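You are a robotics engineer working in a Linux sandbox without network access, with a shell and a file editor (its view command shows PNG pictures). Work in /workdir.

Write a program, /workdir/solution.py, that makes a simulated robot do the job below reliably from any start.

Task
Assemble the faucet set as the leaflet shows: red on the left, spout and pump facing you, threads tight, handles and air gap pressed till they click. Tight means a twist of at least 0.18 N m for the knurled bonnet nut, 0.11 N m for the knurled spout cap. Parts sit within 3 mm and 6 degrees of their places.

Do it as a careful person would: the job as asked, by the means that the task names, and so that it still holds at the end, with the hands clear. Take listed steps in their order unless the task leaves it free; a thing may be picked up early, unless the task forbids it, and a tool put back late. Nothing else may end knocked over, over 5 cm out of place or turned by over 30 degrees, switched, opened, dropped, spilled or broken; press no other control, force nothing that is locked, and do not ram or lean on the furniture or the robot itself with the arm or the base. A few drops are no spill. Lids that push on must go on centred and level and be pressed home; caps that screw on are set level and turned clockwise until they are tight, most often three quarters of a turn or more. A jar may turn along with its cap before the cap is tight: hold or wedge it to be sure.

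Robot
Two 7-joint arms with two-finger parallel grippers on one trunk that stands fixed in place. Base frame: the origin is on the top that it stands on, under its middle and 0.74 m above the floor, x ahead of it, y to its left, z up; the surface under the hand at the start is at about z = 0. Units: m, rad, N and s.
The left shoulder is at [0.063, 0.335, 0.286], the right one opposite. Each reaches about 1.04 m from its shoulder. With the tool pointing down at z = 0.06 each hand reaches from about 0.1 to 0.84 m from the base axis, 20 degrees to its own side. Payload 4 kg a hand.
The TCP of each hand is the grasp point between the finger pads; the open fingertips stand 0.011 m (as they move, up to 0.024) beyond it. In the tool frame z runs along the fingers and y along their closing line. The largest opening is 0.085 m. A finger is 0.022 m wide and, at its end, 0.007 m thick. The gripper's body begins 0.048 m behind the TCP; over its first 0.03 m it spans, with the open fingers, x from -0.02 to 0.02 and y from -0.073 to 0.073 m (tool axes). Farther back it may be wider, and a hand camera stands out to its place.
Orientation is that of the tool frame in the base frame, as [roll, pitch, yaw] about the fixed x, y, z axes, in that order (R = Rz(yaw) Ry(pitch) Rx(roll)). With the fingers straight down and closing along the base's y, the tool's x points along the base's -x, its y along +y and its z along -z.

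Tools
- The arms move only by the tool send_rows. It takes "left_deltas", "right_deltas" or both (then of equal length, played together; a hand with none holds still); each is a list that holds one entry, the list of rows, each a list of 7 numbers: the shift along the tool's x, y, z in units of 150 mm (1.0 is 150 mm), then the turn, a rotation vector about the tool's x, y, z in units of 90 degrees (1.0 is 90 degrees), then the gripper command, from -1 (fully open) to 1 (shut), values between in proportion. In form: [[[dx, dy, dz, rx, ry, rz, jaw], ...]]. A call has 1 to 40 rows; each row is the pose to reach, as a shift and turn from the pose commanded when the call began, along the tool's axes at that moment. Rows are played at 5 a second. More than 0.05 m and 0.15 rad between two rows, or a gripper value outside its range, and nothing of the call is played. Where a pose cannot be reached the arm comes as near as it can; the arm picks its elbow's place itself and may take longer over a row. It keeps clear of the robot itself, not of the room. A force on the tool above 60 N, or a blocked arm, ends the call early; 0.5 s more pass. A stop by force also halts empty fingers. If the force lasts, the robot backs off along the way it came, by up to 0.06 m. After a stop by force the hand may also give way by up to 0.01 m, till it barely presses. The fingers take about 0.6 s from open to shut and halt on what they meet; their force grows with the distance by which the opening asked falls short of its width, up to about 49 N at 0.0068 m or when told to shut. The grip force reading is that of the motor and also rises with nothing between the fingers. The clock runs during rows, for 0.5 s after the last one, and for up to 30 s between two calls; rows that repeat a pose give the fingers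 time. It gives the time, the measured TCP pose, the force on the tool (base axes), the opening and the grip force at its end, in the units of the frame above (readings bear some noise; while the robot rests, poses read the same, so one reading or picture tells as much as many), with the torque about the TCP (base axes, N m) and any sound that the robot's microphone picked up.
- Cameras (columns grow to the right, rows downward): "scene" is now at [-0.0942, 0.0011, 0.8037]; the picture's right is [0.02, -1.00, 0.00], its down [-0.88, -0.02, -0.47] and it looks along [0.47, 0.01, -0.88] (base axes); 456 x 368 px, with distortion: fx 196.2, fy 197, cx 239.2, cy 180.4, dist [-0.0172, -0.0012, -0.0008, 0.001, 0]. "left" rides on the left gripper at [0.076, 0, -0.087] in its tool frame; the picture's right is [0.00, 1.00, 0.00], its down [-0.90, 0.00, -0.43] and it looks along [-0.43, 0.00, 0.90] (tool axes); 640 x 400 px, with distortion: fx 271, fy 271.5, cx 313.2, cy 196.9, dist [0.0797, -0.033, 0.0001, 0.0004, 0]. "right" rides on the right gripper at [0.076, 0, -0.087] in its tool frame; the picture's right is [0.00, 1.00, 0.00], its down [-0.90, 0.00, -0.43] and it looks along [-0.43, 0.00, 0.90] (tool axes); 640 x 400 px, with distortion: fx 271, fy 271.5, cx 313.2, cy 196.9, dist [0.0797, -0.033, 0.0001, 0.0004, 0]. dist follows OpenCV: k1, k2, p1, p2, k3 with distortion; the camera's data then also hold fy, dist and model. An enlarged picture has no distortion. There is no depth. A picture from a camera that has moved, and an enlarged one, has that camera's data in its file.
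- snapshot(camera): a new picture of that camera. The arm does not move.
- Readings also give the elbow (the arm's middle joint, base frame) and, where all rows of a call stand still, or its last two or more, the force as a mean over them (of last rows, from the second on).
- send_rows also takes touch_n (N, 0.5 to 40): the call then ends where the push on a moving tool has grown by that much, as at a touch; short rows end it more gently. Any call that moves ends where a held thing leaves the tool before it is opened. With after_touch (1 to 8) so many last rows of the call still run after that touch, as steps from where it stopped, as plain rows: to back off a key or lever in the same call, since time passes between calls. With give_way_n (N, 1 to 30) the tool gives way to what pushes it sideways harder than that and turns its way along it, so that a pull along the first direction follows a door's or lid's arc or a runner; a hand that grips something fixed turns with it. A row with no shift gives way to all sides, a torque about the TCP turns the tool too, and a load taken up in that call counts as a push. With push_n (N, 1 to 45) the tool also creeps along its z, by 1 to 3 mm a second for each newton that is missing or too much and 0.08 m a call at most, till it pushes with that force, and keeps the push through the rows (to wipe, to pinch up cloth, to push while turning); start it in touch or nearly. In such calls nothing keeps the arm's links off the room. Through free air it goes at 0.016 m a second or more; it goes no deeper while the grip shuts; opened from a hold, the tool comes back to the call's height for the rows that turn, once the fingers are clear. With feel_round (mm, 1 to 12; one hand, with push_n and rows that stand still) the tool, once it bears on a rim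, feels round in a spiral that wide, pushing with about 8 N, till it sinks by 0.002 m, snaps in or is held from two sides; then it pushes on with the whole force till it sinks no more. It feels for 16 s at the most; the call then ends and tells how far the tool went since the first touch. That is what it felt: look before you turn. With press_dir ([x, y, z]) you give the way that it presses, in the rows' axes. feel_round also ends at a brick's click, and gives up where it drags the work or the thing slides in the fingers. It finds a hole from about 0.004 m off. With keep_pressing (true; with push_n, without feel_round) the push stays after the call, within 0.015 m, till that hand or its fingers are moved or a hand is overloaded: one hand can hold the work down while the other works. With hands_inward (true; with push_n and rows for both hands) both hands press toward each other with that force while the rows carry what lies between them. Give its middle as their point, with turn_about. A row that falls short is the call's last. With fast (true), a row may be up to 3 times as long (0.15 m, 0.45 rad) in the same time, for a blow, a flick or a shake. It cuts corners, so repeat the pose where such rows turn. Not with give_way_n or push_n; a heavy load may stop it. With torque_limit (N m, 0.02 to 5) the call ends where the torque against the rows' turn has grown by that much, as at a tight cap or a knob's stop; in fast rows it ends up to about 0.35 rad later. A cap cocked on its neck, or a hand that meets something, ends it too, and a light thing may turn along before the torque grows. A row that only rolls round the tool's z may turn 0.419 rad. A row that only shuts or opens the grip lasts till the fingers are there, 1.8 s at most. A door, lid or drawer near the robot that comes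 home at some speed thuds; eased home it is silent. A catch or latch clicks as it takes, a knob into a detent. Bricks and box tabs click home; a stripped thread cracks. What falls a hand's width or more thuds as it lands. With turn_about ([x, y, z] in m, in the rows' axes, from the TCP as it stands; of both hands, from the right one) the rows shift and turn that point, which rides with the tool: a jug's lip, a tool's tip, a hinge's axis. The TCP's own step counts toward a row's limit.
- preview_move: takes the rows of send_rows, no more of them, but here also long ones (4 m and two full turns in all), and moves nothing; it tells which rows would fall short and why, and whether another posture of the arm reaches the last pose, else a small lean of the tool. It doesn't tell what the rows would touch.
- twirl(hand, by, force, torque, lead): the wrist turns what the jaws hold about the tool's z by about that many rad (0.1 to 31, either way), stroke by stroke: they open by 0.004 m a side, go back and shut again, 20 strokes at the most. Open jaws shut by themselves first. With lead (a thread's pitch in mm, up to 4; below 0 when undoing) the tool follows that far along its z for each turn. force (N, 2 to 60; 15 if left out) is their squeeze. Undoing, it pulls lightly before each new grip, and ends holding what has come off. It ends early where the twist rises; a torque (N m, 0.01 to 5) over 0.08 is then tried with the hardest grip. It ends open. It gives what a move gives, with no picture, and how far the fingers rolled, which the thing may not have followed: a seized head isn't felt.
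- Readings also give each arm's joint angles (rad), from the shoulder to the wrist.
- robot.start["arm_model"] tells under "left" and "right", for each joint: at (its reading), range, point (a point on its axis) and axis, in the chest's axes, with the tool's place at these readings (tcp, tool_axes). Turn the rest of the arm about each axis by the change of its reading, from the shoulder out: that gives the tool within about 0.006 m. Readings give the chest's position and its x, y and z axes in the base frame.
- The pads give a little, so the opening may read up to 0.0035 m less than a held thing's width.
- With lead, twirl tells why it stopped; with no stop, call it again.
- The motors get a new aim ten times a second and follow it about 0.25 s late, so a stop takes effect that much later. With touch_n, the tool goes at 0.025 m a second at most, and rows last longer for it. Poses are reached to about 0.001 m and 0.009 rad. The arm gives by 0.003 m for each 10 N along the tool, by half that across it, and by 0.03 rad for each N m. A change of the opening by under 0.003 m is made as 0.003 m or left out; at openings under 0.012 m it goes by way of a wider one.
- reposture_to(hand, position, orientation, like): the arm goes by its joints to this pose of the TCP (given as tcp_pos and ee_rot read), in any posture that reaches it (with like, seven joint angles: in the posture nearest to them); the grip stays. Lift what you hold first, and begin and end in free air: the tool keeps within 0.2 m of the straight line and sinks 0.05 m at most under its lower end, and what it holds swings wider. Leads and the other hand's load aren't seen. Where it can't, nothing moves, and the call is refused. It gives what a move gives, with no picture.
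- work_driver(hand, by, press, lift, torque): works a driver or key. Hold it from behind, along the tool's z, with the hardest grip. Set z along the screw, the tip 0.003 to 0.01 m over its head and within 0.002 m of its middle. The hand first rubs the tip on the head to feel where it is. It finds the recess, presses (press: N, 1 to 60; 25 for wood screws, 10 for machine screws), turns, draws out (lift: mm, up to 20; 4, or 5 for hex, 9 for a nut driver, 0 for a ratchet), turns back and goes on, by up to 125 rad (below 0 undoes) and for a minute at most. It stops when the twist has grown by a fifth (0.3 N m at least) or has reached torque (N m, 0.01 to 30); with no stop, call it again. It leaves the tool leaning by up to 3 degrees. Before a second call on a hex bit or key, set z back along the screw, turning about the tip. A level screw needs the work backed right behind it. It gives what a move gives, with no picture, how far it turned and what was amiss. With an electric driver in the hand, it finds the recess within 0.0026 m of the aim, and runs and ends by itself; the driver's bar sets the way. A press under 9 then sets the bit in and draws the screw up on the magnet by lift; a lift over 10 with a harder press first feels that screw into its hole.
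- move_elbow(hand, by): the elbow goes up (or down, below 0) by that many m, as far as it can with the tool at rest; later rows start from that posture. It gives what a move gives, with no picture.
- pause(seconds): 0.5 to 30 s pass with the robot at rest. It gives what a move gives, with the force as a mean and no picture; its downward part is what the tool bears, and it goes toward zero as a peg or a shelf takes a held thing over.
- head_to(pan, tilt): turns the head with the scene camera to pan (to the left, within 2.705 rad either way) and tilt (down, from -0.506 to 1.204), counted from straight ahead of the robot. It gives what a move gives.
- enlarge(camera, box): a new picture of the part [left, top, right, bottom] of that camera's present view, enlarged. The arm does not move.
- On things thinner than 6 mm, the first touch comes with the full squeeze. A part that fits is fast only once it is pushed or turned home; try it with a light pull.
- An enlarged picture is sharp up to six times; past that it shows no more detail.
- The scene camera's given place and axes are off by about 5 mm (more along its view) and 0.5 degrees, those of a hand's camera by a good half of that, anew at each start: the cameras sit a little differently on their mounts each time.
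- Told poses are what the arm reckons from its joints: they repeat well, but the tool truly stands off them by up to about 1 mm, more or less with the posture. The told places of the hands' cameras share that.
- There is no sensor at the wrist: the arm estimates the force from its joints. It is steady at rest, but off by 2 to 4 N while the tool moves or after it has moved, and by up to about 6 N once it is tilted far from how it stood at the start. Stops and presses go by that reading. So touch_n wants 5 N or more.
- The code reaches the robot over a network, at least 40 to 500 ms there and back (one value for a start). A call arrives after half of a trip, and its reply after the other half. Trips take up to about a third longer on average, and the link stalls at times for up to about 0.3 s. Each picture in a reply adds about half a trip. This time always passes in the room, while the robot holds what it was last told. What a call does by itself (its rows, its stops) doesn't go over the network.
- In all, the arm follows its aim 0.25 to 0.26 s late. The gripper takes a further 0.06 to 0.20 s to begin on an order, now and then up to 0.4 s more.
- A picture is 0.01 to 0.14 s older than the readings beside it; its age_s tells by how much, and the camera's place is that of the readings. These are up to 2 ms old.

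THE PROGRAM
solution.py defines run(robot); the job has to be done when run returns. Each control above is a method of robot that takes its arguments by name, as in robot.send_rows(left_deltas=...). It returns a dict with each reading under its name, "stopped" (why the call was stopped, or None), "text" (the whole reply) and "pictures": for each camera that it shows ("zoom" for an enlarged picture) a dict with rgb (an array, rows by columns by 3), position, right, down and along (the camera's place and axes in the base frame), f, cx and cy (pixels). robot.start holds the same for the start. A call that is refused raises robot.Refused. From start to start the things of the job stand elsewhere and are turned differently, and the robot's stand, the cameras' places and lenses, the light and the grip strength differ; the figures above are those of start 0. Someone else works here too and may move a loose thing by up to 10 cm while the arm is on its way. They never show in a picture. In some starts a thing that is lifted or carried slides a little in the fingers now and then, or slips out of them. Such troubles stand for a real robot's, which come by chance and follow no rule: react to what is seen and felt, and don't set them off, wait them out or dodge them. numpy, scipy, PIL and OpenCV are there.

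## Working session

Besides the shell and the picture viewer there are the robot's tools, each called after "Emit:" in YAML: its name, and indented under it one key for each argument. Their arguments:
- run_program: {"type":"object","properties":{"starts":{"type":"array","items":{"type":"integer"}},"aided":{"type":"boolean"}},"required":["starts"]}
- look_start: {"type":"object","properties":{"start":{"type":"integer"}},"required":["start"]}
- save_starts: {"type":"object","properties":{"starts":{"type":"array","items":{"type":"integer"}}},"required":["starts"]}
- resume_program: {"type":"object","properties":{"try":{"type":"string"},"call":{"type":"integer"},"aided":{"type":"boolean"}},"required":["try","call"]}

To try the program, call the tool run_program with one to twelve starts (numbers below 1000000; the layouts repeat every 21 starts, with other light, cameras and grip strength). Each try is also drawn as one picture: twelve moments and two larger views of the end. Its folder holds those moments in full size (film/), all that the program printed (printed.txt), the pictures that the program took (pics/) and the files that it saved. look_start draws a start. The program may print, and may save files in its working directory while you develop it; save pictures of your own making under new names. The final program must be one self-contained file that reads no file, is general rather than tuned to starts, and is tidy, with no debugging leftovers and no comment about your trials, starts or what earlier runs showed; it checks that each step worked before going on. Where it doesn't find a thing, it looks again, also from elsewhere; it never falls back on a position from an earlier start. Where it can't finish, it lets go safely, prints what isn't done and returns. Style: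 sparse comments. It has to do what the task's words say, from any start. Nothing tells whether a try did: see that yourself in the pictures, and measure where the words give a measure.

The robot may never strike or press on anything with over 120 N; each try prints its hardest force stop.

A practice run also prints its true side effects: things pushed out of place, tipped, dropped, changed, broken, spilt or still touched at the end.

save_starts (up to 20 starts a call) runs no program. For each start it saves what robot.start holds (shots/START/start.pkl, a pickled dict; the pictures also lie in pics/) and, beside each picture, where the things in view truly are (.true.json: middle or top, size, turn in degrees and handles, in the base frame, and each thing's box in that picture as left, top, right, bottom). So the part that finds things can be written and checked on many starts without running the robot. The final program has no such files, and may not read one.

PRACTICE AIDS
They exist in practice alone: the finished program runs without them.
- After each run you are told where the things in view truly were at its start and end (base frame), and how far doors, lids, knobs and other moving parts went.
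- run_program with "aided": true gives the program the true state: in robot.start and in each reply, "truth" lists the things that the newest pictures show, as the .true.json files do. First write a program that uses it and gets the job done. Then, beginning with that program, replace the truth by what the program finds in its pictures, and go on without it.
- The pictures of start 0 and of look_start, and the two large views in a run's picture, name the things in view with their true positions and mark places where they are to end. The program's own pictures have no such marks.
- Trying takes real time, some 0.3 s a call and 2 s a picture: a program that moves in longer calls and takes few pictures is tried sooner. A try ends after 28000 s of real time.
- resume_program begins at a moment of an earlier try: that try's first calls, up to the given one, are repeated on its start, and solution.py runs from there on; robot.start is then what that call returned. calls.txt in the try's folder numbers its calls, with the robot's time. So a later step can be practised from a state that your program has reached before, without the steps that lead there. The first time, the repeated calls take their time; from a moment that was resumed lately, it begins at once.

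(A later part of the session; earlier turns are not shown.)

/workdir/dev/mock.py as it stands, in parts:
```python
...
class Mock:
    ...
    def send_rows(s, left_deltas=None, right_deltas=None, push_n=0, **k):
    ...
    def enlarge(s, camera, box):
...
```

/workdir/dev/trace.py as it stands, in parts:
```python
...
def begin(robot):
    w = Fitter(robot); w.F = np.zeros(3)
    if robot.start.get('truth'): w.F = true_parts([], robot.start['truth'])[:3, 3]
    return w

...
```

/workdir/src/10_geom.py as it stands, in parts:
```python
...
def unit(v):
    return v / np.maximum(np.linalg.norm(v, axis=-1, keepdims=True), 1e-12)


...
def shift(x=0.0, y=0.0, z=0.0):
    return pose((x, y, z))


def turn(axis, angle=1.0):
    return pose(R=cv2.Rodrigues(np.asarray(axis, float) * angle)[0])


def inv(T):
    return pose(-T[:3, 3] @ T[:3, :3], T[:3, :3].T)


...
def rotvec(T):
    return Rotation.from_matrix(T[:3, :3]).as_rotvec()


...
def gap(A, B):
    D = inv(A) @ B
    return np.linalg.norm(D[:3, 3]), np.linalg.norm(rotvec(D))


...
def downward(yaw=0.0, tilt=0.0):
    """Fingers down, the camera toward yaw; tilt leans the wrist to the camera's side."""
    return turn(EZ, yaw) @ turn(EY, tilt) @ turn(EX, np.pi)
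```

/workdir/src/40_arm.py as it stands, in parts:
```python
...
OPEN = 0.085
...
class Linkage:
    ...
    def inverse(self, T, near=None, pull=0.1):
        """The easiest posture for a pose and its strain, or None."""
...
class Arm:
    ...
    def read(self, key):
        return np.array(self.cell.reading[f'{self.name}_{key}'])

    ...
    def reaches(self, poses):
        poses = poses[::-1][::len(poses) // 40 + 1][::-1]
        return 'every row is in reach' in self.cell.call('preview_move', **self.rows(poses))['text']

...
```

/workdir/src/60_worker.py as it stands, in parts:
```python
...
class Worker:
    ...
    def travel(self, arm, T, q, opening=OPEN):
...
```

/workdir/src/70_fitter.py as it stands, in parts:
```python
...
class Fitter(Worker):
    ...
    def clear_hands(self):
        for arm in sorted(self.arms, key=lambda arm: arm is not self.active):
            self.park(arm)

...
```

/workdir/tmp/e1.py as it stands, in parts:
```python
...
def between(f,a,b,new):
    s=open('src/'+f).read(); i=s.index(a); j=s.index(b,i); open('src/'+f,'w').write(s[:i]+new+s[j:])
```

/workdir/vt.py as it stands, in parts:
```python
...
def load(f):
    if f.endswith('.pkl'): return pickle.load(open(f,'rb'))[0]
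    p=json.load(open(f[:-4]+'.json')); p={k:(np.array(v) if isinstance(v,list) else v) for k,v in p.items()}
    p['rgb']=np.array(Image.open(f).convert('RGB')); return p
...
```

```bash
cd /workdir; cat dev/t7.py; cat dev/trace.py; cat dev/t6.py; cat build.sh; cat tmp/lg.sh; cat tmp/e1.py
```

```text
def run(robot):
    w = Fitter(robot); w.clear_hands(); a = w.arms[0]
    def pv(poses):
        steps = [inv(a.aim) @ T for T in poses]
        rows = [[*map(float, D[:3, 3] / 0.15), *map(float, rotvec(D) / (np.pi / 2)), -1.0] for D in steps]
        t = w.cell.reading['time_s']
        try: r = robot.preview_move(left_deltas=[rows]); print({k: v for k, v in r.items()})
        except robot.Refused as e: print('REFUSED', e)
    pv([shift(0.4, 0.3, 0.3) @ downward(0.6)])
    pv([shift(0.4, 0.3, 0.3) @ downward(0.6), shift(0.05, -0.05, 0.3) @ downward(0.6), shift(0.4, 0.3, 0.3) @ downward(0.6)])
    pv([shift(0.2, 0.62, 0.42) @ downward(y) for y in np.arange(1, 7, 1.0)])
    pv([shift(0.4, 0.3, 0.3) @ downward(0.6), shift(1.3, 0.3, 0.3) @ downward(0.6)])
    print(robot.pause(seconds=0.5)['time_s'], w.cell.reading['time_s'])
import time, pickle, sys, traceback
np.set_printoptions(precision=1, suppress=True, linewidth=200)
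LOG = open('log.txt', 'w'); T0 = time.time()
def say(*a): print(*a, file=LOG, flush=True)
def extra(d):
    return ' | '.join(l[:170] for l in d['text'].split('\n') if not l.startswith(('time_s', 'left_', 'right_', 'chest', 'head pan', 'left joints', 'right joints', 'stops so far')))
_call = Cell.call
def call(s, name, **kw):
    s.n = getattr(s, 'n', 0) + 1
    d = _call(s, name, **kw); e = extra(d)
    e = e.replace('the force on the tool changed by as much as was asked', 'touch').replace("; the commanded pose now lies on the row's line, as far along as the tool got", '')
    if name == 'enlarge': s.last = d['pictures']['zoom']
    elif e and e != 'every row is in reach' and name not in ('snapshot', 'head_to') or name == 'reposture_to': say('    >', s.n, name, sys._getframe(3).f_code.co_name, sys._getframe(4).f_code.co_name, e[:330])
    return d
Cell.call = call
def truth_of(w, part, T=None, th=None):
    T = part.pose if T is None else T
    l = [t for t in th or w.cell.reading.get('truth') or [] if t['name'] == TN.get(part.name, part.name)]
    if not l or T is None: return None, ''
    c = apply(T, true_mid(part))
    t = min(l, key=lambda t: np.linalg.norm(c - t['centre']))
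    return t, 'err%s lean %.0f/%s' % ((c - t['centre']) / MM, lean_of(T) / DEG, t['tilt'])
_look = Worker.look
def look(w, arm, points, *ignored):
    v = _look(w, arm, points, *ignored); c = w.cell
    why = sys._getframe(1 + (sys._getframe(1).f_code.co_name == '<listcomp>')).f_code.co_name
    n = 'v%04d_%s' % (c.n, why); p = dict(c.last)
    cv2.imwrite(n + '.jpg', p.pop('rgb')[:, :, ::-1], [cv2.IMWRITE_JPEG_QUALITY, 97, cv2.IMWRITE_JPEG_SAMPLING_FACTOR, cv2.IMWRITE_JPEG_SAMPLING_FACTOR_444])
    p.update(cam=arm.name, tool=arm.pose, width=arm.width, truth=c.reading.get('truth'), deck=w.bench.pose, eye=v.eye, wood=c.wood[arm.name], joints=[a.joints for a in w.arms],
             parts={q.name: (q.pose, q.fitted) for q in w.bench.parts}, job=getattr(w, 'job', None), load=arm.load and arm.load.name, held=arm.held, shown=arm.shown, clutter=np.packbits([w.bench.bare, w.bench.cluttered]) if why in ('spot', 'scans', 'confirm') else None, ignored=[q.name for q in ignored])
    pickle.dump(p, open(n + '.pk', 'wb'))
    return v
Worker.look = look
def traced(cls, name, after=None):
    f = getattr(cls, name)
    def g(w, *a, **k):
        M.clear(); r = f(w, *a, **k); say(w.cell.n, 't%.0f' % w.cell.reading['time_s'], name, after(w, r, *a) if after else ''); return r
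    setattr(cls, name, g)
def tilt(T): return np.arccos(-T[2, 2]) / DEG
_match = match; M = []; _agree = agreement; A = [0]
def match(*a, **k): M.append(_match(*a, **k)); return M[-1]
def agreement(*a): A[0] = _agree(*a); return A[0]
def lk(): return 'like ' + ' / '.join('%.2f %.2f %.2f #%d' % (m.edge, m.colour, m.share, m.trial) for m in M[:1] + M[1:][-2:])
def true_at(w, part):
    t = truth_of(w, part, w.bench.place(part))[0]
    return t and 'TRUE %s yaw %s tilt %s z %s' % ((np.array(t['centre']) - w.F) / MM, t['yaw'], t['tilt'], t['foot_top_z'])
traced(Worker, 'find_deck', lambda w, r: ((w.bench.pose[:3, 3] - w.F) / MM, round(yaw_of(w.bench.pose) / DEG, 2), round(A[0], 2)))
traced(Worker, 'find_mount', lambda w, r, a: '%s %s %s %.2f' % (a.name, w.cell.mounts[a.name][:3, 3] / MM, rotvec(w.cell.mounts[a.name]) / DEG * 10, A[0]))
_sd = Worker.sight_deck
def sight_deck(w, a):
    for d in _sd(w, a): say('deck', a.name, (np.array(d[:2]) - w.F[:2]) / MM, '%.2f %.2f' % (d[2] / DEG, A[0])); yield d
Worker.sight_deck = sight_deck
traced(Worker, 'survey', lambda w, r: ' | '.join('%s %s' % (p.name, truth_of(w, p, None, w.cell.robot.start.get('truth'))[1][3:] if p.pose is not None else 'MISSING') for p in w.bench.parts))
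traced(Worker, 'confirm', lambda w, r, a, p: '%s %s %s' % (r, lk(), truth_of(w, p)[1]))
traced(Worker, 'seek', lambda w, r, p, *a: '%s %s %s' % (p.name, p.pose[:3, 3] / MM, truth_of(w, p)[1]))
traced(Worker, 'sight_place', lambda w, r, a, p, *x: 'shift %s %.2f' % (((r @ w.bench.place(p))[:3, 3] - w.bench.place(p)[:3, 3] + (w.bench.pose[:3, 3] - w.F) * w.F.any()) / MM, A[0]))
traced(Fitter, 'approach', lambda w, m, p, seat: ('' if seat else 'ASIDE ' + p.name) + '%s w%.0f open %.0f tilt %.0f cost %.1f %.1f seats %s at %s slide %s' % (m.arm.name, m.width / MM, m.take.opening / MM, tilt(m.take.tool), m.cost, m.take.cost, m.seats, m.take.tool[:3, 3] / MM, m.slide / MM))
traced(Fitter, 'lay_down')
traced(Fitter, 'peck', lambda w, r, a: r)
traced(Fitter, 'screw', lambda w, r, *a: r)
traced(Fitter, 'review')
traced(Fitter, 'reach_in', lambda w, r, a, T: 'miss %s' % ((a.pose - T)[:3, 3] / MM))
traced(Fitter, 'sink', lambda w, r, a, p, g: '%s tilt %.0f off %s F %s %s' % (r, tilt(a.pose), (p.pose - g)[:3, 3] / MM, a.read('wrist_force'), true_at(w, p)))
_insp = Fitter.inspect
def inspect(w, a, p, *x):
    M.clear(); r = None
    try: r = _insp(w, a, p, *x); return r
    finally:
        if M: off = inv(w.bench.place(p)) @ M[-1].pose; say(w.cell.n, 'inspect', r, lk(), 'off', off[:3, 3] / MM, 'lean %.1f yaw %.1f' % (lean_of(off) / DEG, yaw_of(off) / DEG), true_at(w, p))
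Fitter.inspect = inspect
_sl = Worker.sight_load
def sight_load(w, a):
    h = a.held; M.clear()
    try: _sl(w, a)
    finally:
        D = a.held @ inv(h); c = apply(h, a.load.shape.hull().mean(0))
        say(w.cell.n, 'load w%.1f moved %s %s ' % (a.width / MM, (apply(D, c) - c) / MM, rotvec(D) / DEG), lk(), truth_of(w, a.load)[1])
Worker.sight_load = sight_load
_acall = Arm.call
def acall(a, name, aim=None, **k):
    before = a.pose
    try: return _acall(a, name, aim, **k)
    finally:
        if name == 'twirl' or 'push_n' in k or ('touch_n' in k and sys._getframe(4).f_code.co_name in ('sink', 'press')):
            say('   ', 'twirl' if name == 'twirl' else 'push' if 'push_n' in k else 'feel', 'went', (a.pose - before)[:3, 3] / MM, 'tip %.1f' % ((a.pose[2, 3] - tip_reach(max(a.width, 0))) / MM),
                'foot %.1f' % ((a.pose @ a.held)[2, 3] / MM) if a.load else '', 'F', a.read('wrist_force'), a.read('wrist_torque') * 100)
Arm.call = acall
_inst = Fitter.install
def install(w, part):
    w.job = part.name; say('=====', part.name, 'real %.0f' % (time.time() - T0))
    try: _inst(w, part)
    except Trouble as e: say('!!!!!', w.cell.n, part.name, e); raise
Fitter.install = install
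def begin(robot):
    w = Fitter(robot); w.F = np.zeros(3)
    if robot.start.get('truth'): w.F = true_parts([], robot.start['truth'])[:3, 3]
    return w

_persist = Fitter.persist
def persist(w, name, step, *a):
    def guarded(*a):
        try: return step(*a)
        except Trouble: raise
        except Exception: say(traceback.format_exc()); print('BUG', traceback.format_exc()[-200:]); raise Trouble('bug')
    return _persist(w, name, guarded, *a)
Fitter.persist = persist
def run(robot):
    w = begin(robot)
    try: w.work()
    except Exception: say(traceback.format_exc()); print(traceback.format_exc()[-300:])
    finally: print('real %.0f sim %.0f' % (time.time() - T0, w.cell.reading['time_s']), [p.name for p in w.bench.parts if not p.fitted])
#!/bin/bash
cd /workdir; cat src/*.py "$@" > solution.py; python3 -m py_compile solution.py
#!/bin/bash
# lg.sh run from to : compact log lines between call numbers
awk -v a=$2 -v b=$3 '{n=($1==">"||$1=="!!!!!")?$2:$1; if(n~/^[0-9]+$/)c=n+0; if(c>=a&&c<=b)print}' runs/$1/log.txt | sed -E 's/ t[0-9]+ / /; s/send_rows play //; s/; the commanded pose.*//; s/ +/ /g; s/\[ /[/g' | grep -vE "${4:-XXXX}" | cut -c1-${5:-150}
import re
def sub(f,a,b,n=1):
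    s=open('src/'+f).read(); assert s.count(a)>=1,(f,a); assert n!=1 or s.count(a)==1,(f,a,s.count(a)); open('src/'+f,'w').write(s.replace(a,b))

def between(f,a,b,new):
    s=open('src/'+f).read(); i=s.index(a); j=s.index(b,i); open('src/'+f,'w').write(s[:i]+new+s[j:])
```

```bash
cd /workdir; grep -n "preview_move" runs/016_start64/log.txt | grep -v "every row is in reach" | head -8 | cut -c1-700; echo; cat dev/off.py
```

```text
1:    > 2 preview_move park clear_hands left hand would fall short: row 24, 25, 26, 27, 28, 29 (row 24: joint 6, 7 at its end (1 is at the shoulder); short by 0.01 m and 3.002 rad; another posture of the arm re
2:    > 3 preview_move park clear_hands left hand would fall short: row 34, 35, 36, 37, 38 (row 34: joint 6, 7 at its end (1 is at the shoulder); short by 0.019 m and 2.723 rad; another posture of the arm reach
3:    > 4 preview_move park clear_hands left hand would fall short: row 18, 19, 20 (row 18: joint 6, 7 at its end (1 is at the shoulder); short by 0.032 m and 2.653 rad; another posture of the arm reaches the l
4:    > 5 preview_move park clear_hands left hand would fall short: row 34, 35, 36, 37, 38, 39 (row 34: joint 6, 7 at its end (1 is at the shoulder); short by 0.017 m and 2.74 rad; another posture of the arm re
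5:    > 6 preview_move park clear_hands left hand would fall short: row 34, 35, 36, 37, 38, 39 (row 34: joint 6, 7 at its end (1 is at the shoulder); short by 0.016 m and 2.74 rad; another posture of the arm re
6:    > 8 preview_move park clear_hands left hand would fall short: row 24, 25, 26, 27, 28, 29 (row 24: joint 6, 7 at its end (1 is at the shoulder); short by 0.01 m and 3.019 rad; another posture of the arm re
7:    > 9 preview_move park clear_hands left hand would fall short: row 34, 35, 36, 37, 38 (row 34: joint 6, 7 at its end (1 is at the shoulder); short by 0.019 m and 2.723 rad; another posture of the arm reach
8:    > 10 preview_move park clear_hands left hand would fall short: row 18, 19, 20 (row 18: joint 6, 7 at its end (1 is at the shoulder); short by 0.032 m and 2.653 rad; another posture of the arm reaches the l

"""offline helpers"""
import glob,pickle,time,sys,os,json
for _f in sorted(glob.glob('/workdir/src/*.py')): exec(compile(open(_f).read(),_f,'exec'))
exec(open('/workdir/dev/truth.py').read())
np.set_printoptions(precision=2,suppress=True,linewidth=200)
def pic(n):
    n=n[:-3] if n.endswith('.pk') else n
    p=pickle.load(open(n+'.pk','rb')); p['rgb']=cv2.imread(n+('.png' if os.path.exists(n+'.png') else '.jpg'))[:,:,::-1].copy(); return p
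def vpic(run,n): return pic(glob.glob('/workdir/runs/%s/v%04d_*.pk'%(run,n))[0])
class Rb: Refused=KeyError
_W={}
def world(run,p=None):
    k=int(run.split('start')[1])%21
    if 'cat' not in _W:
        _W['cat']=catalogue(); import copy
        globals()['catalogue']=lambda: [copy.copy(q) for q in _W['cat']]
        for n in ('valve_shape','deck_shape','jig_shape'): globals()[n]=functools.cache(globals()[n])
    if _W.get('k')!=k: _W['k']=k; _W['s']=pickle.load(open('/workdir/shots/%d/start.pkl'%k,'rb'))
    r=Rb(); r.start=_W['s']; w=Fitter(r)
    for q in w.bench.parts: q.refuted=[]
    if p is not None: restore(w,p)
    return w
def restore(w,p):
    w.bench.pose=p['deck']
    for q in w.bench.parts: q.pose,q.fitted=p['parts'][q.name]
    if p.get('clutter') is not None: w.bench.bare,w.bench.cluttered=np.unpackbits(p['clutter']).reshape(2,*CELLS)>0
    for a,j in zip(w.arms,p['joints']): w.cell.reading[a.name+'_joint angles']=j
def named(w,n): return [q for q in w.bench.parts if q.name==n][0]
def view_of(w,p):
    v=View(p,p['eye'],p['wood']); v.robot=v.depths([(finger_shape(p['width']),p['tool']),(limb_shape(600),pose()),*w.arms[0].limbs,*w.arms[1].limbs])
    t=v.depths(w.bench.things(*[named(w,n) for n in p['ignored']])); k=2*int(.003*v.f/max(v.eye[2,3]-.05,.12))+1
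    v.front=np.min([v.robot,t,cv2.erode(t,np.ones((k,k),np.uint8))+.01],axis=0); return v
def draw(view,rgb,items,k=1,crop=None):
    im=cv2.resize(rgb[:,:,::-1],None,fx=k,fy=k,interpolation=cv2.INTER_CUBIC) if k!=1 else rgb[:,:,::-1].copy()
    allp=[]
    for it in items:
        sh,T=it[:2]; col=it[2] if len(it)>2 else (255,0,255)
        P,N=view.edges(sh,T,view.depths([(sh,T)]))
        uv=(view.project(P)[0]+.5)*k; allp.append(uv)
        for u,v in uv.astype(int): cv2.circle(im,(u,v),0 if k<2 else 1,col,-1)
    if crop and len(np.vstack(allp)):
        uv=np.vstack(allp); c=(uv.min(0)+uv.max(0))/2; h=max(uv.max(0)-uv.min(0))*.6+4
        im=cv2.resize(cv2.getRectSubPix(im,(int(2*h),int(2*h)),tuple(map(float,c))),(crop,crop),interpolation=cv2.INTER_AREA)
    return im
def sheet(ims,cols,f='tmp/a.png'):
    H=max(i.shape[0] for i in ims);W=max(i.shape[1] for i in ims)
    ims=[np.pad(i,((0,H-i.shape[0]),(0,W-i.shape[1]),(0,0))) for i in ims]; ims+=[ims[0]*0]*(-len(ims)%cols)
    cv2.imwrite(f,np.vstack([np.hstack(ims[i:i+cols]) for i in range(0,len(ims),cols)]))
def label(im,t): 
    im=np.ascontiguousarray(im); cv2.putText(im,t,(2,12),0,.42,(0,0,0),3); cv2.putText(im,t,(2,12),0,.42,(0,255,255),1); return im
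```

```bash
cd /workdir; cat > tmp/e20.py <<'E'
exec(open('tmp/e1.py').read())
between('40_arm.py',"    def rows(self, poses):","    def reaches(",'''    def rows(self, poses):
        """The poses as rows, with rotation vectors that run on smoothly past half a turn."""
        jaw, rows, last = float(np.clip(1 - 2 * self.opening / OPEN, -1, 1)), [], np.zeros(3)
        for D in [inv(self.aim) @ T for T in poses]:
            r = rotvec(D)
            last = min(r, r - 2 * np.pi * unit(r), key=lambda r: np.linalg.norm(r - last))
            rows.append([*map(float, D[:3, 3] / 0.15), *map(float, last / (np.pi / 2)), jaw])
        return {self.name + '_deltas': [rows]}

''')
E
python3 tmp/e20.py
cat > dev/t7.py <<'E'
def run(robot):
    w = begin(robot); w.clear_hands(); a = w.arms[0]
    rng = np.random.default_rng(1)
    for i in range(14):
        T = shift(rng.uniform(.15,.6), rng.uniform(-.1,.5), .25) @ downward(rng.uniform(-3,3), rng.uniform(-.6,.6))
        q = a.links.inverse(T)[0]
        if q is None: continue
        n = w.cell.n; t = w.cell.reading['time_s']
        w.travel(a, T, q)
        print(i, 'calls', w.cell.n - n, 'dt %.1f' % (w.cell.reading['time_s'] - t), np.abs(a.joints - q).max().round(2), np.round(gap(a.pose, T), 3))
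E
./build.sh dev/truth.py dev/trace.py dev/t7.py
```

```text
(no output)
```

Emit:
run_program:
  starts: [0]

```text
start 0: the program ran to its end; ended at 119 s after 47 calls; force stops 0; side effects: none; picture: runs/017_start0/film.png
truly, at the start (base frame, m): hot cartridge middle [0.541, 0.514, 0.032], turned 137.0 degrees; cold cartridge middle [0.184, -0.298, 0.032], turned -27.0 degrees; deck plate middle [0.13, -0.099, 0.01], turned -82.0 degrees; swivel spout middle [0.436, -0.335, 0.056], turned -90.0 degrees; soap pump collar middle [0.145, 0.205, 0.018], turned -131.0 degrees; soap pump middle [0.494, 0.234, 0.009], turned -170.0 degrees; knurled bonnet nut middle [0.257, 0.38, 0.009], turned -17.0 degrees; hot faucet handle middle [0.461, 0.232, 0.034], turned 53.0 degrees; knurled bonnet nut middle [0.477, -0.119, 0.009], turned -177.0 degrees; cold faucet handle middle [0.602, -0.223, 0.034], turned -175.0 degrees; knurled spout cap middle [0.629, -0.384, 0.012], turned 103.0 degrees; air gap cap middle [0.209, 0.309, 0.009], turned -9.0 degrees; air gap cover middle [0.336, -0.498, 0.023], turned 6.0 degrees
truly, at the end (base frame, m): hot cartridge middle [0.541, 0.514, 0.032], turned 137.0 degrees; cold cartridge middle [0.184, -0.298, 0.032], turned -27.0 degrees; deck plate middle [0.13, -0.099, 0.01], turned -82.0 degrees; swivel spout middle [0.436, -0.335, 0.056], turned -90.0 degrees; soap pump collar middle [0.145, 0.205, 0.018], turned -131.0 degrees; soap pump middle [0.494, 0.234, 0.009], turned -170.0 degrees; knurled bonnet nut middle [0.257, 0.38, 0.009], turned -17.0 degrees; hot faucet handle middle [0.461, 0.232, 0.034], turned 53.0 degrees; knurled bonnet nut middle [0.477, -0.119, 0.009], turned -177.0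 degrees; cold faucet handle middle [0.602, -0.223, 0.034], turned -175.0 degrees; knurled spout cap middle [0.629, -0.384, 0.012], turned 103.0 degrees; air gap cap middle [0.209, 0.309, 0.009], turned -9.0 degrees; air gap cover middle [0.336, -0.498, 0.023], turned 6.0 degrees; pocket screw box middle [0.5, 0.61, 0.038], turned 5.0 degrees
0 calls 3 dt 8.4 0.43 [0. 0.]
1 calls 4 dt 14.2 0.16 [0. 0.]
2 calls 3 dt 4.2 0.09 [0. 0.]
3 calls 4 dt 13.0 0.04 [0. 0.]
4 calls 3 dt 4.5 0.56 [0. 0.]
6 calls 3 dt 7.2 0.14 [0. 0.]
7 calls 3 dt 7.4 0.53 [0. 0.]
8 calls 3 dt 6.9 0.08 [0. 0.]
10 calls 3 dt 4.6 0.13 [0. 0.]
11 calls 3 dt 4.7 0.23 [0. 0.]
12 calls 3 dt 5.1 0.38 [0. 0.]
13 calls 4 dt 11.0 0.04 [0. 0.]
```

```bash
cd /workdir; cat runs/017_start0/log.txt | cut -c1-250; cat /tmp/bash_jobs.1000/ecf2d0c0178e/stdout; cat tmp/v16.py; cat tmp/v14.py
```

```text
exec(open('dev/off.py').read())
import collections
out=[]; cnt=collections.Counter()
_P=Match.plausible; L=[]
def P(m,e=.45):
    if e==.55: L.append(m)
    return _P(m,e)
Match.plausible=P
for run in sorted(glob.glob('runs/01[46]_*'))[int(sys.argv[1])::2]:
  for f in sorted(glob.glob(run+'/v*_confirm.pk')):
    p=pickle.load(open(f,'rb')); name=p['ignored'][0]; T=p['parts'][name][0]
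    l=[t for t in p['truth'] or [] if t['name']==TN.get(name,name) and np.linalg.norm(T[:3,3]-t['centre'])<.13]
    key=(run,name,bool(l),l[0]['tilt']//30 if l else tuple(np.round(T[:2,3]*20))); cnt[key]+=1
    if cnt[key]>(2 if l else 4): continue
    p=pic(f); w=world(run,p); v=view_of(w,p); part=named(w,name); part.handled=True; w.look=lambda *a: v; L.clear()
    for q in w.bench.parts:
        if q is not part: q.fitted=True
    w.confirm(None,part); s=L[-1]
    e=min([np.linalg.norm(apply(s.pose,true_mid(part))-t['centre']) for t in l]+[1])
    out.append((f,name,e/MM,lean_of(s.pose)/DEG,min(l,key=lambda t:np.linalg.norm(T[:3,3]-t['centre']))['tilt'] if l else -1,s.edge,s.colour,s.share,s.weight,s.pose))
pickle.dump(out,open('tmp/e%s.pk'%sys.argv[1],'wb'))
exec(open('dev/off.py').read())
def feats(view,shape,T):
    sk=shape.skin; sk=sk[(sk[:,2]>.0125)&(sk[:,5]>0)]; P=apply(T,sk[:,:3]); N=sk[:,3:6]@T[:3,:3].T; ray=unit(P-view.eye[:3,3]); fac=-(N*ray).sum(1)
    N=unit((P-apply(T,(0,0,.001))))  # smooth normal
    fac=-(N*ray).sum(1); at,z,ins=view.pixels(P); ok=(fac>.3)&ins&(z<view.front[at]+.002)
    if ok.sum()<30: return [0,0,0,0,0]
    r=(ray+2*fac[:,None]*N)[ok]; L=view.tones[at][ok,0]; best=(-1,)
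    for d in [EZ]+[unit(EZ+k*c) for k in (.3,.6,1) for c in circle(1,.7)]:
        best=max(best,(np.corrcoef(np.exp(3*r@d),L)[0,1],*d[:2]))
    return [np.corrcoef(np.exp(3*r[:,2]),L)[0,1],best[0],L[r[:,2]>.3].std() if (r[:,2]>.3).sum()>5 else 0,best[1],best[2]]
out=[]
for run in sorted(glob.glob('runs/01[346]_*'))[int(sys.argv[1])::2]:
    for f in sorted(glob.glob(run+'/v*_survey.pk')):
        p=pic(f); w=world(run,p); v=view_of(w,p); part=named(w,'spout cap'); plan=Plan(v,*v.footprint())
        l=[t for t in p['truth'] or [] if t['name']=='knurled spout cap']
        T=part.resting((0,0))
        for score,g in plan.search(part.shape,T,[0],3):
            s=match(v,part.shape,[(g,spreads(3,3,.5,.3,.3,4))],rounds=(1,0))
            e=np.linalg.norm(s.pose[:2,3]-l[0]['centre'][:2]) if l else 1
            out.append((f,e/MM,score,s.edge,s.colour,s.share,*feats(v,part.shape,s.pose),s.pose))
pickle.dump(out,open('tmp/e%s.pk'%sys.argv[1],'wb'))
```

```bash
cd /workdir; tmp/lg.sh 016_start73 835 900 'preview_move|reposture' 200; cat tmp/s1.py tmp/s2.py; ls runs/016_start73 | grep -E "v08[4-9].*jpg"
```

```text
837 confirm True like 0.93 1.00 1.00 #3 / 0.30 0.24 1.00 #0 / 0.92 0.99 1.00 #0 err[-2. 1.2 -1.2] lean 88/90
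841 confirm True like 0.83 0.99 0.93 #0 / 0.42 0.37 0.90 #0 / 0.82 0.99 0.93 #0 err[-1.1 0.7 0.1] lean 90/90
841 approach left w26 open 40 tilt 15 cost 5.0 1.1 seats True at [410.9 511.4 28.7] slide [0. 0. 0.]
843 reach_in miss [0.9 0.4 -0.1]
847 load w25.6 moved [-0.1 -0.9 0.3] [0.1 -0.2 -0.1] like 0.93 0.98 0.75 #0 err[-1.2 0.5 -0.4] lean 90/90
851 load w25.6 moved [1.2 0.1 0.3] [-0.1 0.6 0. ] like 0.92 0.61 0.75 #1 err[-0.7 -0.2 1. ] lean 1/0
852 sight_place shift [-1. -1.1 0.3] 0.78
855 load w25.6 moved [-0. 0. -0.] [0. 0. 0.] like 0.94 0.51 0.75 #0 err[-1.1 0. 0.5] lean 0/0
856 sight_place shift [-1.3 -1.7 0.6] 0.83
 feel went [-0.7 -0.5 -67.8] tip 104.3 foot 40.5 F [-2.4 5.6 -1. ] [-20. 18. 53.]
858 load w25.6 moved [-0. 0. -0.] [0. 0. 0.] like 0.86 0.71 0.48 #0 err[-1. 0.1 0.2] lean 0/1
858 sink True tilt 76 off [-0.3 -0.5 -0. ] F [-2.4 5.6 -1. ] TRUE [-31. 176. 95.] yaw -90.0 tilt 1 z [0.04, 0.15]
 > 860 line heard: thud
865 inspect False like 0.52 0.80 0.61 #3 / 0.35 0.46 1.00 #0 off [-0.4 -1.8 -0.1] lean 0.3 yaw 0.6 TRUE [170. 60. 34.] yaw -142.0 tilt 91 z [-0.005, 0.073]
!!!!! 865 soap pump it does not sit right
===== soap pump real 1583
871 confirm False like 0.42 0.85 0.84 #0 / 0.00 0.00 0.00 #0 / 0.00 0.00 0.00 #0 err[-201.1 118.3 47.5] lean 0/91
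876 seek soap pump [467.8 93.4 3. ] err[-50.1 8.1 23.5] lean 0/91
880 confirm False like 0.33 0.04 1.00 #0 / 0.36 0.06 0.96 #0 / 0.40 0.46 0.96 #0 err[-50.1 8.1 23.5] lean 0/91
885 seek soap pump [547. -5.2 13. ] err[-43.1 -36.1 -24.9] lean 90/91
892 confirm True like 0.57 0.80 1.00 #0 / 0.49 0.34 1.00 #0 / 0.51 0.82 1.00 #0 err[-41.8 -35.8 -25. ] lean 90/91
896 confirm False like 0.55 0.78 1.00 #0 / 0.52 0.35 0.95 #0 / 0.54 0.77 1.00 #0 err[-41.8 -35.8 -25. ] lean 90/91
exec(open('dev/off.py').read())
ims=[]; run=None; k=.6; cols=3
for a in sys.argv[1:]:
    if 'start' in a: run=a; continue
    if a[0]=='k': k=float(a[1:]); continue
    if a[0]=='c': cols=int(a[1:]); continue
    p=vpic(run,int(a.rstrip('d'))); im=p['rgb'][:,:,::-1]
    if a.endswith('d'):
        w=world(run,p); v=view_of(w,p); im=draw(v,p['rgb'],[(named(w,n).shape,named(w,n).pose) for n in p['ignored'] if named(w,n).pose is not None])
    ims.append(label(cv2.resize(im,None,fx=k,fy=k,interpolation=cv2.INTER_AREA),run[-7:]+' '+a))
sheet(ims,min(cols,len(ims)))
exec(open('dev/off.py').read())
# crops round the job's part, raw and with the believed pose: s2.py run n n run n ...
ims=[]; S=250
for a in sys.argv[1:]:
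    if 'start' in a: run=a; continue
    if a[0]=='s': S=int(a[1:]); continue
    p=vpic(run,int(a.rstrip('dw'))); w=world(run,p); v=view_of(w,p); part=named(w,p['job'])
    if a[-1]=='w' or part.pose is None: im=cv2.resize(p['rgb'][:,:,::-1],(S,S*5//8),interpolation=cv2.INTER_AREA)
    else:
        uv=v.project(part.points())[0]; c=(uv.min(0)+uv.max(0))/2; h=max(np.ptp(uv,axis=0))*.65+4
        im=draw(v,p['rgb'],[(part.shape,part.pose)] if a[-1]=='d' else [])
        im=cv2.resize(cv2.getRectSubPix(im,(int(2*h),int(2*h)),tuple(map(float,c))),(S,S),interpolation=cv2.INTER_AREA)
    ims.append(label(im,run.split('start')[1]+' '+a))
sheet(ims,min(1500//S,len(ims)))
v0841_confirm.jpg
v0847_sight_load.jpg
v0851_sight_load.jpg
v0852_sight_place.jpg
v0855_sight_load.jpg
v0856_sight_place.jpg
v0858_sight_load.jpg
v0861_inspect.jpg
v0865_inspect.jpg
v0871_confirm.jpg
v0875_revisits.jpg
v0876_revisits.jpg
v0880_confirm.jpg
v0884_revisits.jpg
v0885_revisits.jpg
v0892_confirm.jpg
v0893_spot.jpg
v0896_confirm.jpg
```

```bash
cd /workdir; python3 tmp/s1.py k.75 c2 016_start73 855 858 861 865; python3 - <<'E'
import pickle,numpy as np
np.set_printoptions(precision=3,suppress=True)
for n in ('v0858_sight_load','v0861_inspect'):
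    p=pickle.load(open('runs/016_start73/'+n+'.pk','rb')); print(p['tool'],p['width']); print([ (t['centre'],t['tilt'],t['yaw']) for t in p['truth'] if 'pump' in t['name']])
E
sed -n '855,862p' runs/016_start73/calls.txt | cut -c1-300
```

```text
[[ 0.028  0.992 -0.125  0.366]
 [ 0.24  -0.128 -0.962  0.192]
 [-0.97  -0.003 -0.241  0.129]
 [ 0.     0.     0.     1.   ]] 0.0256
[([0.364, 0.177, 0.084], 0, 109.0), ([0.334, 0.176, 0.095], 1, -90.0)]
[[ 0.028  0.992 -0.124  0.37 ]
 [ 0.242 -0.127 -0.962  0.226]
 [-0.97  -0.003 -0.243  0.137]
 [ 0.     0.     0.     1.   ]] 0.0333
[([0.5, 0.07, 0.019], 90, 30.0), ([0.535, 0.06, 0.034], 91, -142.0)]
855 1710.7 s enlarge
856 1717.7 s send_rows
857 1718.1 s enlarge
858 1719.8 s send_rows
859 1721.3 s send_rows
860 1721.7 s enlarge
861 1723.8 s send_rows
862 1724.2 s preview_move
```

View /workdir/tmp/a.png

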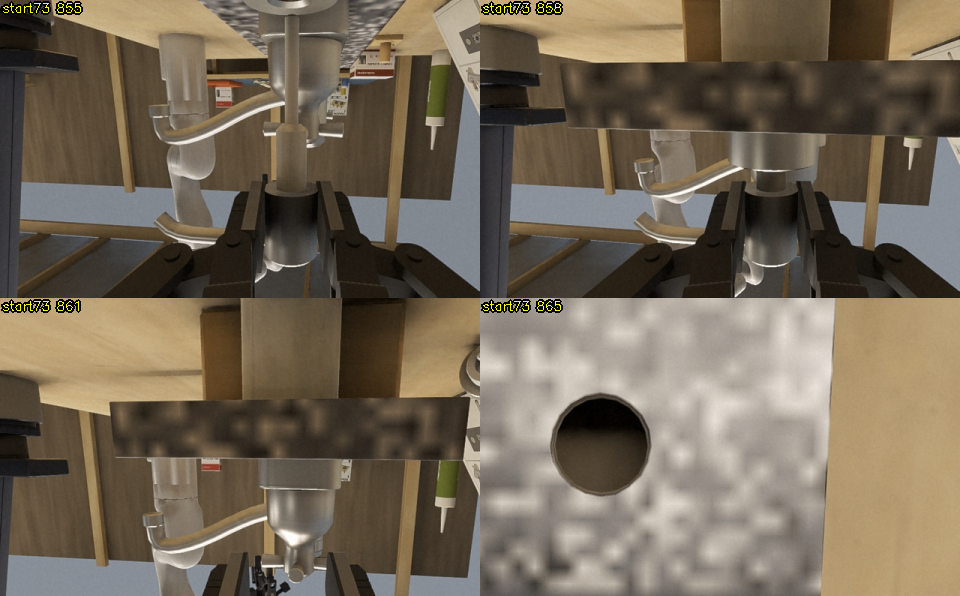

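```bash
cd /workdir; for r in runs/01[1346]_*; do awk -v r=$r '/^=====/{job=$2" "$3} job=="soap pump" && /approach/{ap=$4" "$5} job=="soap pump" && / sink /{s=$0; getline a; getline b; print substr(r,6), ap, substr(s,1,110) "\n      ||" substr(a,1,130)}' $r/log.txt; done | sed -E 's/ +/ /g; s/\[ /[/g' | awk 'NR%2==1{l=$0} NR%2==0{ if (l ~ /tilt [4-9][0-9] off/) print l "\n" $0}' | cut -c1-140; tmp/lg.sh 016_start78 1 2000 'preview_move|reposture' 170 | awk '/===== spout cap/{f=1} f' | head -40
```

```text
013_start28 left w26 681 t1551 sink False tilt 64 off [-0.4 -4.8 76.1] F [-1.5 -0.5 1.2] TRUE [-30. 170. 173.] yaw -89.0 tilt 4 z 
 ||684 load w25.6 moved [0.8 -0.1 -0.5] [0.1 2.6 -0.1] b4.9 like 0.84 0.80 0.75 err[0.6 9. -2.8] lean 3/2
013_start38 left w26 575 t1438 sink True tilt 75 off [0.5 -0. -4.9] F [1.2 -1.7 4.7] TRUE [-29. 180. 91.] yaw -90.0 tilt 0 z [
 ||578 inspect True like 0.75 0.29 0.61 off [0.3 0. -1.1] lean 0.8 yaw -3.9 TRUE [-31. 182. 82.] yaw -95.0 tilt 0 z [0.027, 0.136
014_start47 right w26 1282 t2886 sink True tilt 46 off [-0.2 -0.7 -0.1] F [-2.4 1.5 -4.2] TRUE [15. 205. 95.] yaw 151.0 tilt 1 z 
 ||1285 inspect True like 0.97 1.00 1.00 #5 off [-2.1 0.8 -1. ] lean 0.3 yaw -143.6 TRUE [25. 196. 82.] yaw 126.0 tilt 0 z [0.027,
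014_start53 left w26 1183 t2541 sink True tilt 42 off [-0.8 0.1 0.4] F [0.9 -0.1 -3.8] TRUE [-31. 179. 95.] yaw -90.0 tilt 3 z 
 ||1186 inspect True like 0.82 0.63 0.65 #0 off [-0. 0.4 -0.2] lean 0.2 yaw 0.2 TRUE [-28. 164. 82.] yaw -62.0 tilt 0 z [0.027, 0.
016_start68 right w26 1292 t1880 sink True tilt 45 off [6.4 -3.2 -0.2] F [-1.8 -1.6 -0.3] TRUE [16. 205. 95.] yaw 151.0 tilt 1 z 
 ||1295 inspect True like 0.96 1.00 1.00 #5 off [-2.6 -4.1 -2.3] lean 0.5 yaw -144.0 TRUE [26. 196. 82.] yaw 127.0 tilt 0 z [0.027,
016_start73 left w26 858 t1718 sink True tilt 76 off [-0.3 -0.5 -0. ] F [-2.4 5.6 -1. ] TRUE [-31. 176. 95.] yaw -90.0 tilt 1 z [
 || > 860 send_rows play line heard: thud
016_start76 left w26 807 t1265 sink True tilt 60 off [0. 0.4 -0.5] F [-2.6 0.9 2.3] TRUE [-30. 177. 96.] yaw -90.0 tilt 0 z [
 ||810 inspect True like 0.98 1.00 0.89 #2 off [0.9 -0.6 -2. ] lean 0.8 yaw 28.9 TRUE [-27. 163. 82.] yaw -61.0 tilt 0 z [0.027, 0.
016_start83 left w26 1653 t2929 sink True tilt 60 off [0.9 0.2 -0.1] F [-2.4 -1.9 1.3] TRUE [-30. 178. 94.] yaw -90.0 tilt 1 z 
 ||1656 inspect True like 0.75 0.74 0.66 #0 off [1.3 1.5 0.3] lean 1.0 yaw 0.5 TRUE [-27. 163. 82.] yaw -61.0 tilt 0 z [0.027, 0.136
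===== spout cap real 775
418 confirm True like 0.94 0.97 1.00 #0 / 0.53 0.35 1.00 #0 / 0.52 0.36 0.94 #0 err[2.2 4.1 -0. ] lean 0/0
422 confirm True like 0.91 0.96 1.00 #0 / 0.63 0.33 1.00 #0 / 0.54 0.23 0.93 #0 err[2.3 3.9 -0. ] lean 0/0
422 approach right w36 open 50 tilt 0 cost 0.3 0.0 seats True at [628.3 -473.1 25.3] slide [0. 0. 0.]
424 reach_in miss [-0.1 -0.4 -0.2]
428 load w36.9 moved [-0.1 1.2 0.1] [-0.1 -0. 0. ] like 0.92 0.95 0.98 #0 err[2. 3.2 -0.4] lean 0/0
 > 435 line heard: thud | stopped in row 5 (right hand): the held thing left the tool
!!!!! 435 spout cap it slipped out of the fingers
===== spout cap real 800
442 seek spout cap [398. -312.4 127.9] err[-181. -12.4 101. ] lean 180/0
446 confirm True like 0.61 0.59 1.00 #0 / 0.00 0.00 0.00 #0 / 0.00 0.00 0.00 #0 err[-175.8 -11.2 100.9] lean 180/0
450 confirm False like 0.67 0.12 1.00 #1 / 0.00 0.00 0.00 #0 / 0.00 0.00 0.00 #0 err[-175.8 -11.2 100.9] lean 180/0
456 confirm True like 0.45 0.92 1.00 #0 / 0.00 0.00 0.00 #0 / 0.00 0.00 0.00 #0 err[-192.1 -11.9 87.3] lean 90/0
461 confirm True like 0.60 0.98 0.63 #0 / 0.00 0.00 0.00 #0 / 0.00 0.00 0.00 #0 err[-197.1 -12. 87.3] lean 90/0
466 confirm True like 0.66 1.00 0.50 #0 / 0.00 0.00 0.00 #0 / 0.00 0.00 0.00 #0 err[-205.2 -20. 87.3] lean 90/0
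471 confirm True like 0.67 0.94 0.56 #0 / 0.00 0.00 0.00 #0 / 0.00 0.00 0.00 #0 err[-203.3 -19.3 87.3] lean 90/0
476 confirm True like 0.69 1.00 0.54 #0 / 0.00 0.00 0.00 #0 / 0.00 0.00 0.00 #0 err[-205.3 -20.1 87.3] lean 90/0
481 confirm True like 0.69 0.94 0.56 #0 / 0.00 0.00 0.00 #0 / 0.00 0.00 0.00 #0 err[-203.1 -19.3 87.3] lean 90/0
486 confirm True like 0.65 1.00 0.54 #0 / 0.00 0.00 0.00 #0 / 0.00 0.00 0.00 #0 err[-205.1 -19.9 87.3] lean 90/0
!!!!! 487 spout cap there is no way to take it
===== spout cap real 927
495 seek spout cap [398. -312. 127.9] err[-181. -12. 101.] lean 180/0
499 confirm True like 0.59 0.62 1.00 #0 / 0.00 0.00 0.00 #0 / 0.00 0.00 0.00 #0 err[-196.8 -16. 87.3] lean 90/0
504 confirm True like 0.74 1.00 0.43 #0 / 0.00 0.00 0.00 #0 / 0.00 0.00 0.00 #0 err[-204. -15.4 87.3] lean 90/0
509 confirm True like 0.77 1.00 0.42 #0 / 0.00 0.00 0.00 #0 / 0.00 0.00 0.00 #0 err[-202.2 -16.1 87.3] lean 90/0
514 confirm True like 0.86 1.00 0.34 #0 / 0.00 0.00 0.00 #0 / 0.00 0.00 0.00 #0 err[-204.3 -15.6 87.3] lean 90/0
519 confirm True like 0.74 1.00 0.43 #0 / 0.00 0.00 0.00 #0 / 0.00 0.00 0.00 #0 err[-202.3 -13.4 87.3] lean 90/0
524 confirm True like 0.76 1.00 0.37 #0 / 0.00 0.00 0.00 #0 / 0.00 0.00 0.00 #0 err[-204.3 -15. 87.3] lean 90/0
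529 confirm True like 0.78 1.00 0.41 #0 / 0.00 0.00 0.00 #0 / 0.00 0.00 0.00 #0 err[-202.3 -15.8 87.3] lean 90/0
534 confirm True like 0.82 1.00 0.33 #0 / 0.00 0.00 0.00 #0 / 0.00 0.00 0.00 #0 err[-204.2 -15.2 87.3] lean 90/0
!!!!! 535 spout cap there is no way to take it
===== spout cap real 1045
542 seek spout cap [402.8 -298. 128. ] err[-176.2 2. 101. ] lean 180/0
546 confirm False like 0.52 0.62 1.00 #0 / 0.00 0.00 0.00 #0 / 0.72 0.70 0.11 #0 err[-176.2 2. 101. ] lean 180/0
551 seek spout cap [378.5 -495. 0. ] err[-200.5 -195. -3. ] lean 0/0
555 confirm False like 0.70 0.64 1.00 #0 / 0.40 0.99 1.00 #0 / 0.97 1.00 1.00 #0 err[-200.5 -195. -3. ] lean 0/0
565 seek spout cap [320.5 -216. 107.9] err[-258.5 84. 80.9] lean 180/0
593 confirm True like 0.49 0.91 0.64 #0 / 0.00 0.00 0.00 #0 / 0.00 0.00 0.00 #0 err[-258.2 83.1 87.3] lean 90/0
598 confirm True like 0.74 1.00 0.73 #0 / 0.00 0.00 0.00 #0 / 0.00 0.00 0.00 #0 err[-263.8 84.6 87.3] lean 90/0
603 confirm True like 0.58 1.00 0.66 #0 / 0.00 0.00 0.00 #0 / 0.00 0.00 0.00 #0 err[-260.8 82.7 87.3] lean 90/0
```

```bash
cd /workdir; cat > dev/t8.py <<'E'
def run(robot):
    def show(tag):
        r = robot.enlarge(camera='left', box=[120, 60, 520, 310])
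        cv2.imwrite('x_%s.jpg' % tag, r['pictures']['zoom']['rgb'][:, :, ::-1])
        print(tag, np.round(r['left_tcp_pos'], 4), np.round(r['left_wrist_force'], 1), [(t['centre'], t['tilt'], t['yaw']) for t in r['truth'] if 'pump' in t['name']])
    jaw = 1 - 2 * 0.0326 / 0.085
    r = robot.send_rows(left_deltas=[[[0, 0, 0, 0, 0, 0, jaw]]]); print(r['text'][-100:]); show('open')
    for i in range(3):
        r = robot.send_rows(left_deltas=[[[0, 0, -0.0117 / 0.15, 0, 0, 0, jaw]]]); print('thud' in r['text']); show('b%d' % i)
E
./build.sh dev/t8.py
```

```text
(no output)
```

Emit:
resume_program:
  try: "016_start73"
  call: 857
  aided: true

```text
start 73: the program crashed; ended at 1404 s after 2 calls; force stops 2, the hardest at 90 N; side effects: none; picture: runs/018_start73/film.png
truly, at the start (base frame, m): hot cartridge middle [0.225, 0.331, 0.032], turned 32.0 degrees; cold cartridge middle [0.221, -0.34, 0.032], turned -45.0 degrees; deck plate middle [0.23, -0.04, 0.01], turned 51.0 degrees; swivel spout middle [0.436, -0.385, 0.056], turned -90.0 degrees; soap pump collar middle [0.355, 0.502, 0.018], turned -10.0 degrees; soap pump middle [0.479, 0.538, 0.009], turned -90.0 degrees; knurled bonnet nut middle [0.097, 0.16, 0.009], turned 136.0 degrees; hot faucet handle middle [0.587, 0.313, 0.034], turned -121.0 degrees; knurled bonnet nut middle [0.225, -0.262, 0.009], turned 122.0 degrees; cold faucet handle middle [0.446, -0.263, 0.034], turned -176.0 degrees; knurled spout cap middle [0.59, -0.28, 0.012], turned 60.0 degrees; air gap cap middle [0.609, 0.464, 0.009], turned -51.0 degrees; air gap cover middle [0.358, -0.522, 0.023], turned 89.0 degrees
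truly, at the end (base frame, m): hot cartridge middle [0.365, 0.1, 0.126], turned 122.0 degrees; cold cartridge middle [0.309, 0.02, 0.098], turned 79.0 degrees; deck plate middle [0.363, 0.001, 0.106], turned 90.0 degrees; swivel spout middle [0.136, -0.099, 0.033], turned -76.0 degrees; soap pump collar middle [0.355, 0.502, 0.018], turned -10.0 degrees; soap pump middle [0.479, 0.538, 0.009], turned -90.0 degrees; knurled bonnet nut middle [0.097, 0.16, 0.009], turned 136.0 degrees; hot faucet handle middle [0.587, 0.313, 0.034], turned -121.0 degrees; knurled bonnet nut middle [0.225, -0.262, 0.009], turned 122.0 degrees; cold faucet handle middle [0.337, -0.383, 0.025], turned -48.0 degrees; knurled spout cap middle [0.598, -0.291, 0.012], turned 40.0 degrees; air gap cap middle [0.609, 0.464, 0.009], turned -51.0 degrees; air gap cover middle [0.365, -0.178, 0.111], turned -31.0 degrees; pocket screw box middle [0.5, 0.56, 0.038], turned 5.0 degrees
 [0.0, 1.0, 0.0], [0.0, 0.0, 1.0]]
head pan, tilt: [0.0, 1.049]
stops so far: 4, the hardest at 90 N
Traceback (most recent call last):
  File "solution.py", line 2075, in run
    r = robot.send_rows(left_deltas=[[[0, 0, 0, 0, 0, 0, jaw]]]); print(r['text'][-100:]); show('open')
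                                                                                           ~~~~^^^^^^^^
  File "solution.py", line 2073, in show
    print(tag, np.round(r['left_tcp_pos'], 4), np.round(r['left_wrist_force'], 1), [(t['centre'], t['tilt'], t['yaw']) for t in r['truth'] if 'pump' in t['name']])
                        ~^^^^^^^^^^^^^^^^
KeyError: 'left_tcp_pos'
```

```bash
cd /workdir; cat /tmp/bash_jobs.1000/ecf2d0c0178e/stdout | cut -c1-220; cat tmp/v16r.py
```

```text
('air gap cap', 'F') 6 edge [0.97 0.98 0.98] weight [8.11 9.29 9.47] col [0.85 0.94 0.97] share [1. 1. 1.]
('air gap cap', 'T') 38 edge [0.92 0.96 0.98] weight [6.73 6.99 8.24] col [0.72 0.82 0.94] share [1. 1. 1.]
('air gap cover', 'F') 16 edge [0.74 0.95 0.96] weight [5.03 8.93 9.25] col [0.98 1.   1.  ] share [1. 1. 1.]
('air gap cover', 'T') 36 edge [0.88 0.9  0.96] weight [6.55 7.15 8.69] col [0.75 0.91 1.  ] share [0.98 1.   1.  ]
('bonnet nut', 'F') 11 edge [0.91 0.95 0.95] weight [ 9.69 10.77 10.95] col [0.97 0.98 0.98] share [1. 1. 1.]
('bonnet nut', 'T') 110 edge [0.82 0.88 0.93] weight [4.22 6.66 8.18] col [0.45 0.91 0.97] share [0.49 1.   1.  ]
('cartridge', 'T') 118 edge [0.88 0.91 0.98] weight [4.76 7.05 8.34] col [0.86 0.91 0.97] share [0.6  0.83 1.  ]
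('cartridge', 'm') 1 edge [0.77 0.77 0.77] weight [4.39 4.39 4.39] col [0.93 0.93 0.93] share [0.8 0.8 0.8]
('deck plate', 'F') 2 edge [0.7  0.74 0.75] weight [5.03 5.22 5.26] col [0.93 0.94 0.94] share [1. 1. 1.]
('deck plate', 'T') 50 edge [0.55 0.68 0.8 ] weight [4.74 7.21 8.79] col [0.89 0.93 0.99] share [0.56 0.72 1.  ]
('handle', 'F') 15 edge [0.55 0.94 0.95] weight [3.28 9.08 9.35] col [0.98 1.   1.  ] share [1. 1. 1.]
('handle', 'T') 74 edge [0.84 0.86 0.93] weight [6.82 7.54 9.4 ] col [0.91 0.96 0.99] share [0.72 1.   1.  ]
('handle', 'm') 2 edge [0.89 0.9  0.9 ] weight [7.22 7.29 7.3 ] col [1. 1. 1.] share [0.75 0.77 0.78]
('pump collar', 'F') 9 edge [0.66 0.98 1.  ] weight [ 2.49  9.74 10.37] col [0.64 1.   1.  ] share [1. 1. 1.]
('pump collar', 'T') 31 edge [0.85 0.91 0.97] weight [5.78 6.7  9.96] col [0.62 0.92 1.  ] share [1. 1. 1.]
('pump collar', 'm') 0 edge [nan nan nan] weight [nan nan nan] col [nan nan nan] share [nan nan nan]
('soap pump', 'F') 26 edge [0.53 0.59 0.63] weight [1.08 2.22 4.9 ] col [0.98 1.   1.  ] share [0.99 1.   1.  ]
('soap pump', 'T') 24 edge [0.68 0.7  0.89] weight [5.45 5.94 8.08] col [0.9  0.91 0.98] share [0.54 0.77 0.91]
('soap pump', 'm') 2 edge [0.77 0.79 0.79] weight [5.97 6.3  6.38] col [0.97 0.98 0.99] share [0.96 0.99 1.  ]
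('spout', 'F') 32 edge [0.64 0.83 0.9 ] weight [ 3.05  8.09 11.16] col [0.85 0.99 1.  ] share [0.82 1.   1.  ]
('spout', 'T') 48 edge [0.81 0.84 0.9 ] weight [6.06 7.89 9.43] col [0.96 0.97 1.  ] share [0.38 0.97 0.99]
('spout cap', 'F') 167 edge [0.62 0.78 0.91] weight [1.65 3.11 6.49] col [0.84 1.   1.  ] share [1. 1. 1.]
('spout cap', 'T') 46 edge [0.58 0.74 0.95] weight [1.08 2.46 3.9 ] col [0.9  0.93 0.98] share [1. 1. 1.]
('spout cap', 'm') 4 edge [0.61 0.69 0.72] weight [2.91 3.28 3.32] col [1. 1. 1.] share [1. 1. 1.]
import pickle,numpy as np,collections
np.set_printoptions(precision=2,suppress=True,linewidth=200)
D=pickle.load(open('tmp/e0.pk','rb'))+pickle.load(open('tmp/e1.pk','rb')); R=collections.defaultdict(list)
for d in D: R[d[1].replace('hot ','').replace('cold ',''),'T' if d[2]<(14 if d[1] in('spout','soap pump') else 7) else 'F' if d[2]>999 else 'm'].append(d)
for k in sorted(R):
    a=np.array([d[5:9] for d in R[k] if d[6]>.25 and d[7]>.08 or k[1]=='T']+[[np.nan]*4]); q=[0,5,50] if k[1]=='T' else [50,90,100]
    print(k,len(a)-1,'edge',np.nanpercentile(a[:,0],q),'weight',np.nanpercentile(a[:,3],q),'col',np.nanpercentile(a[:,1],q),'share',np.nanpercentile(a[:,2],q))
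```

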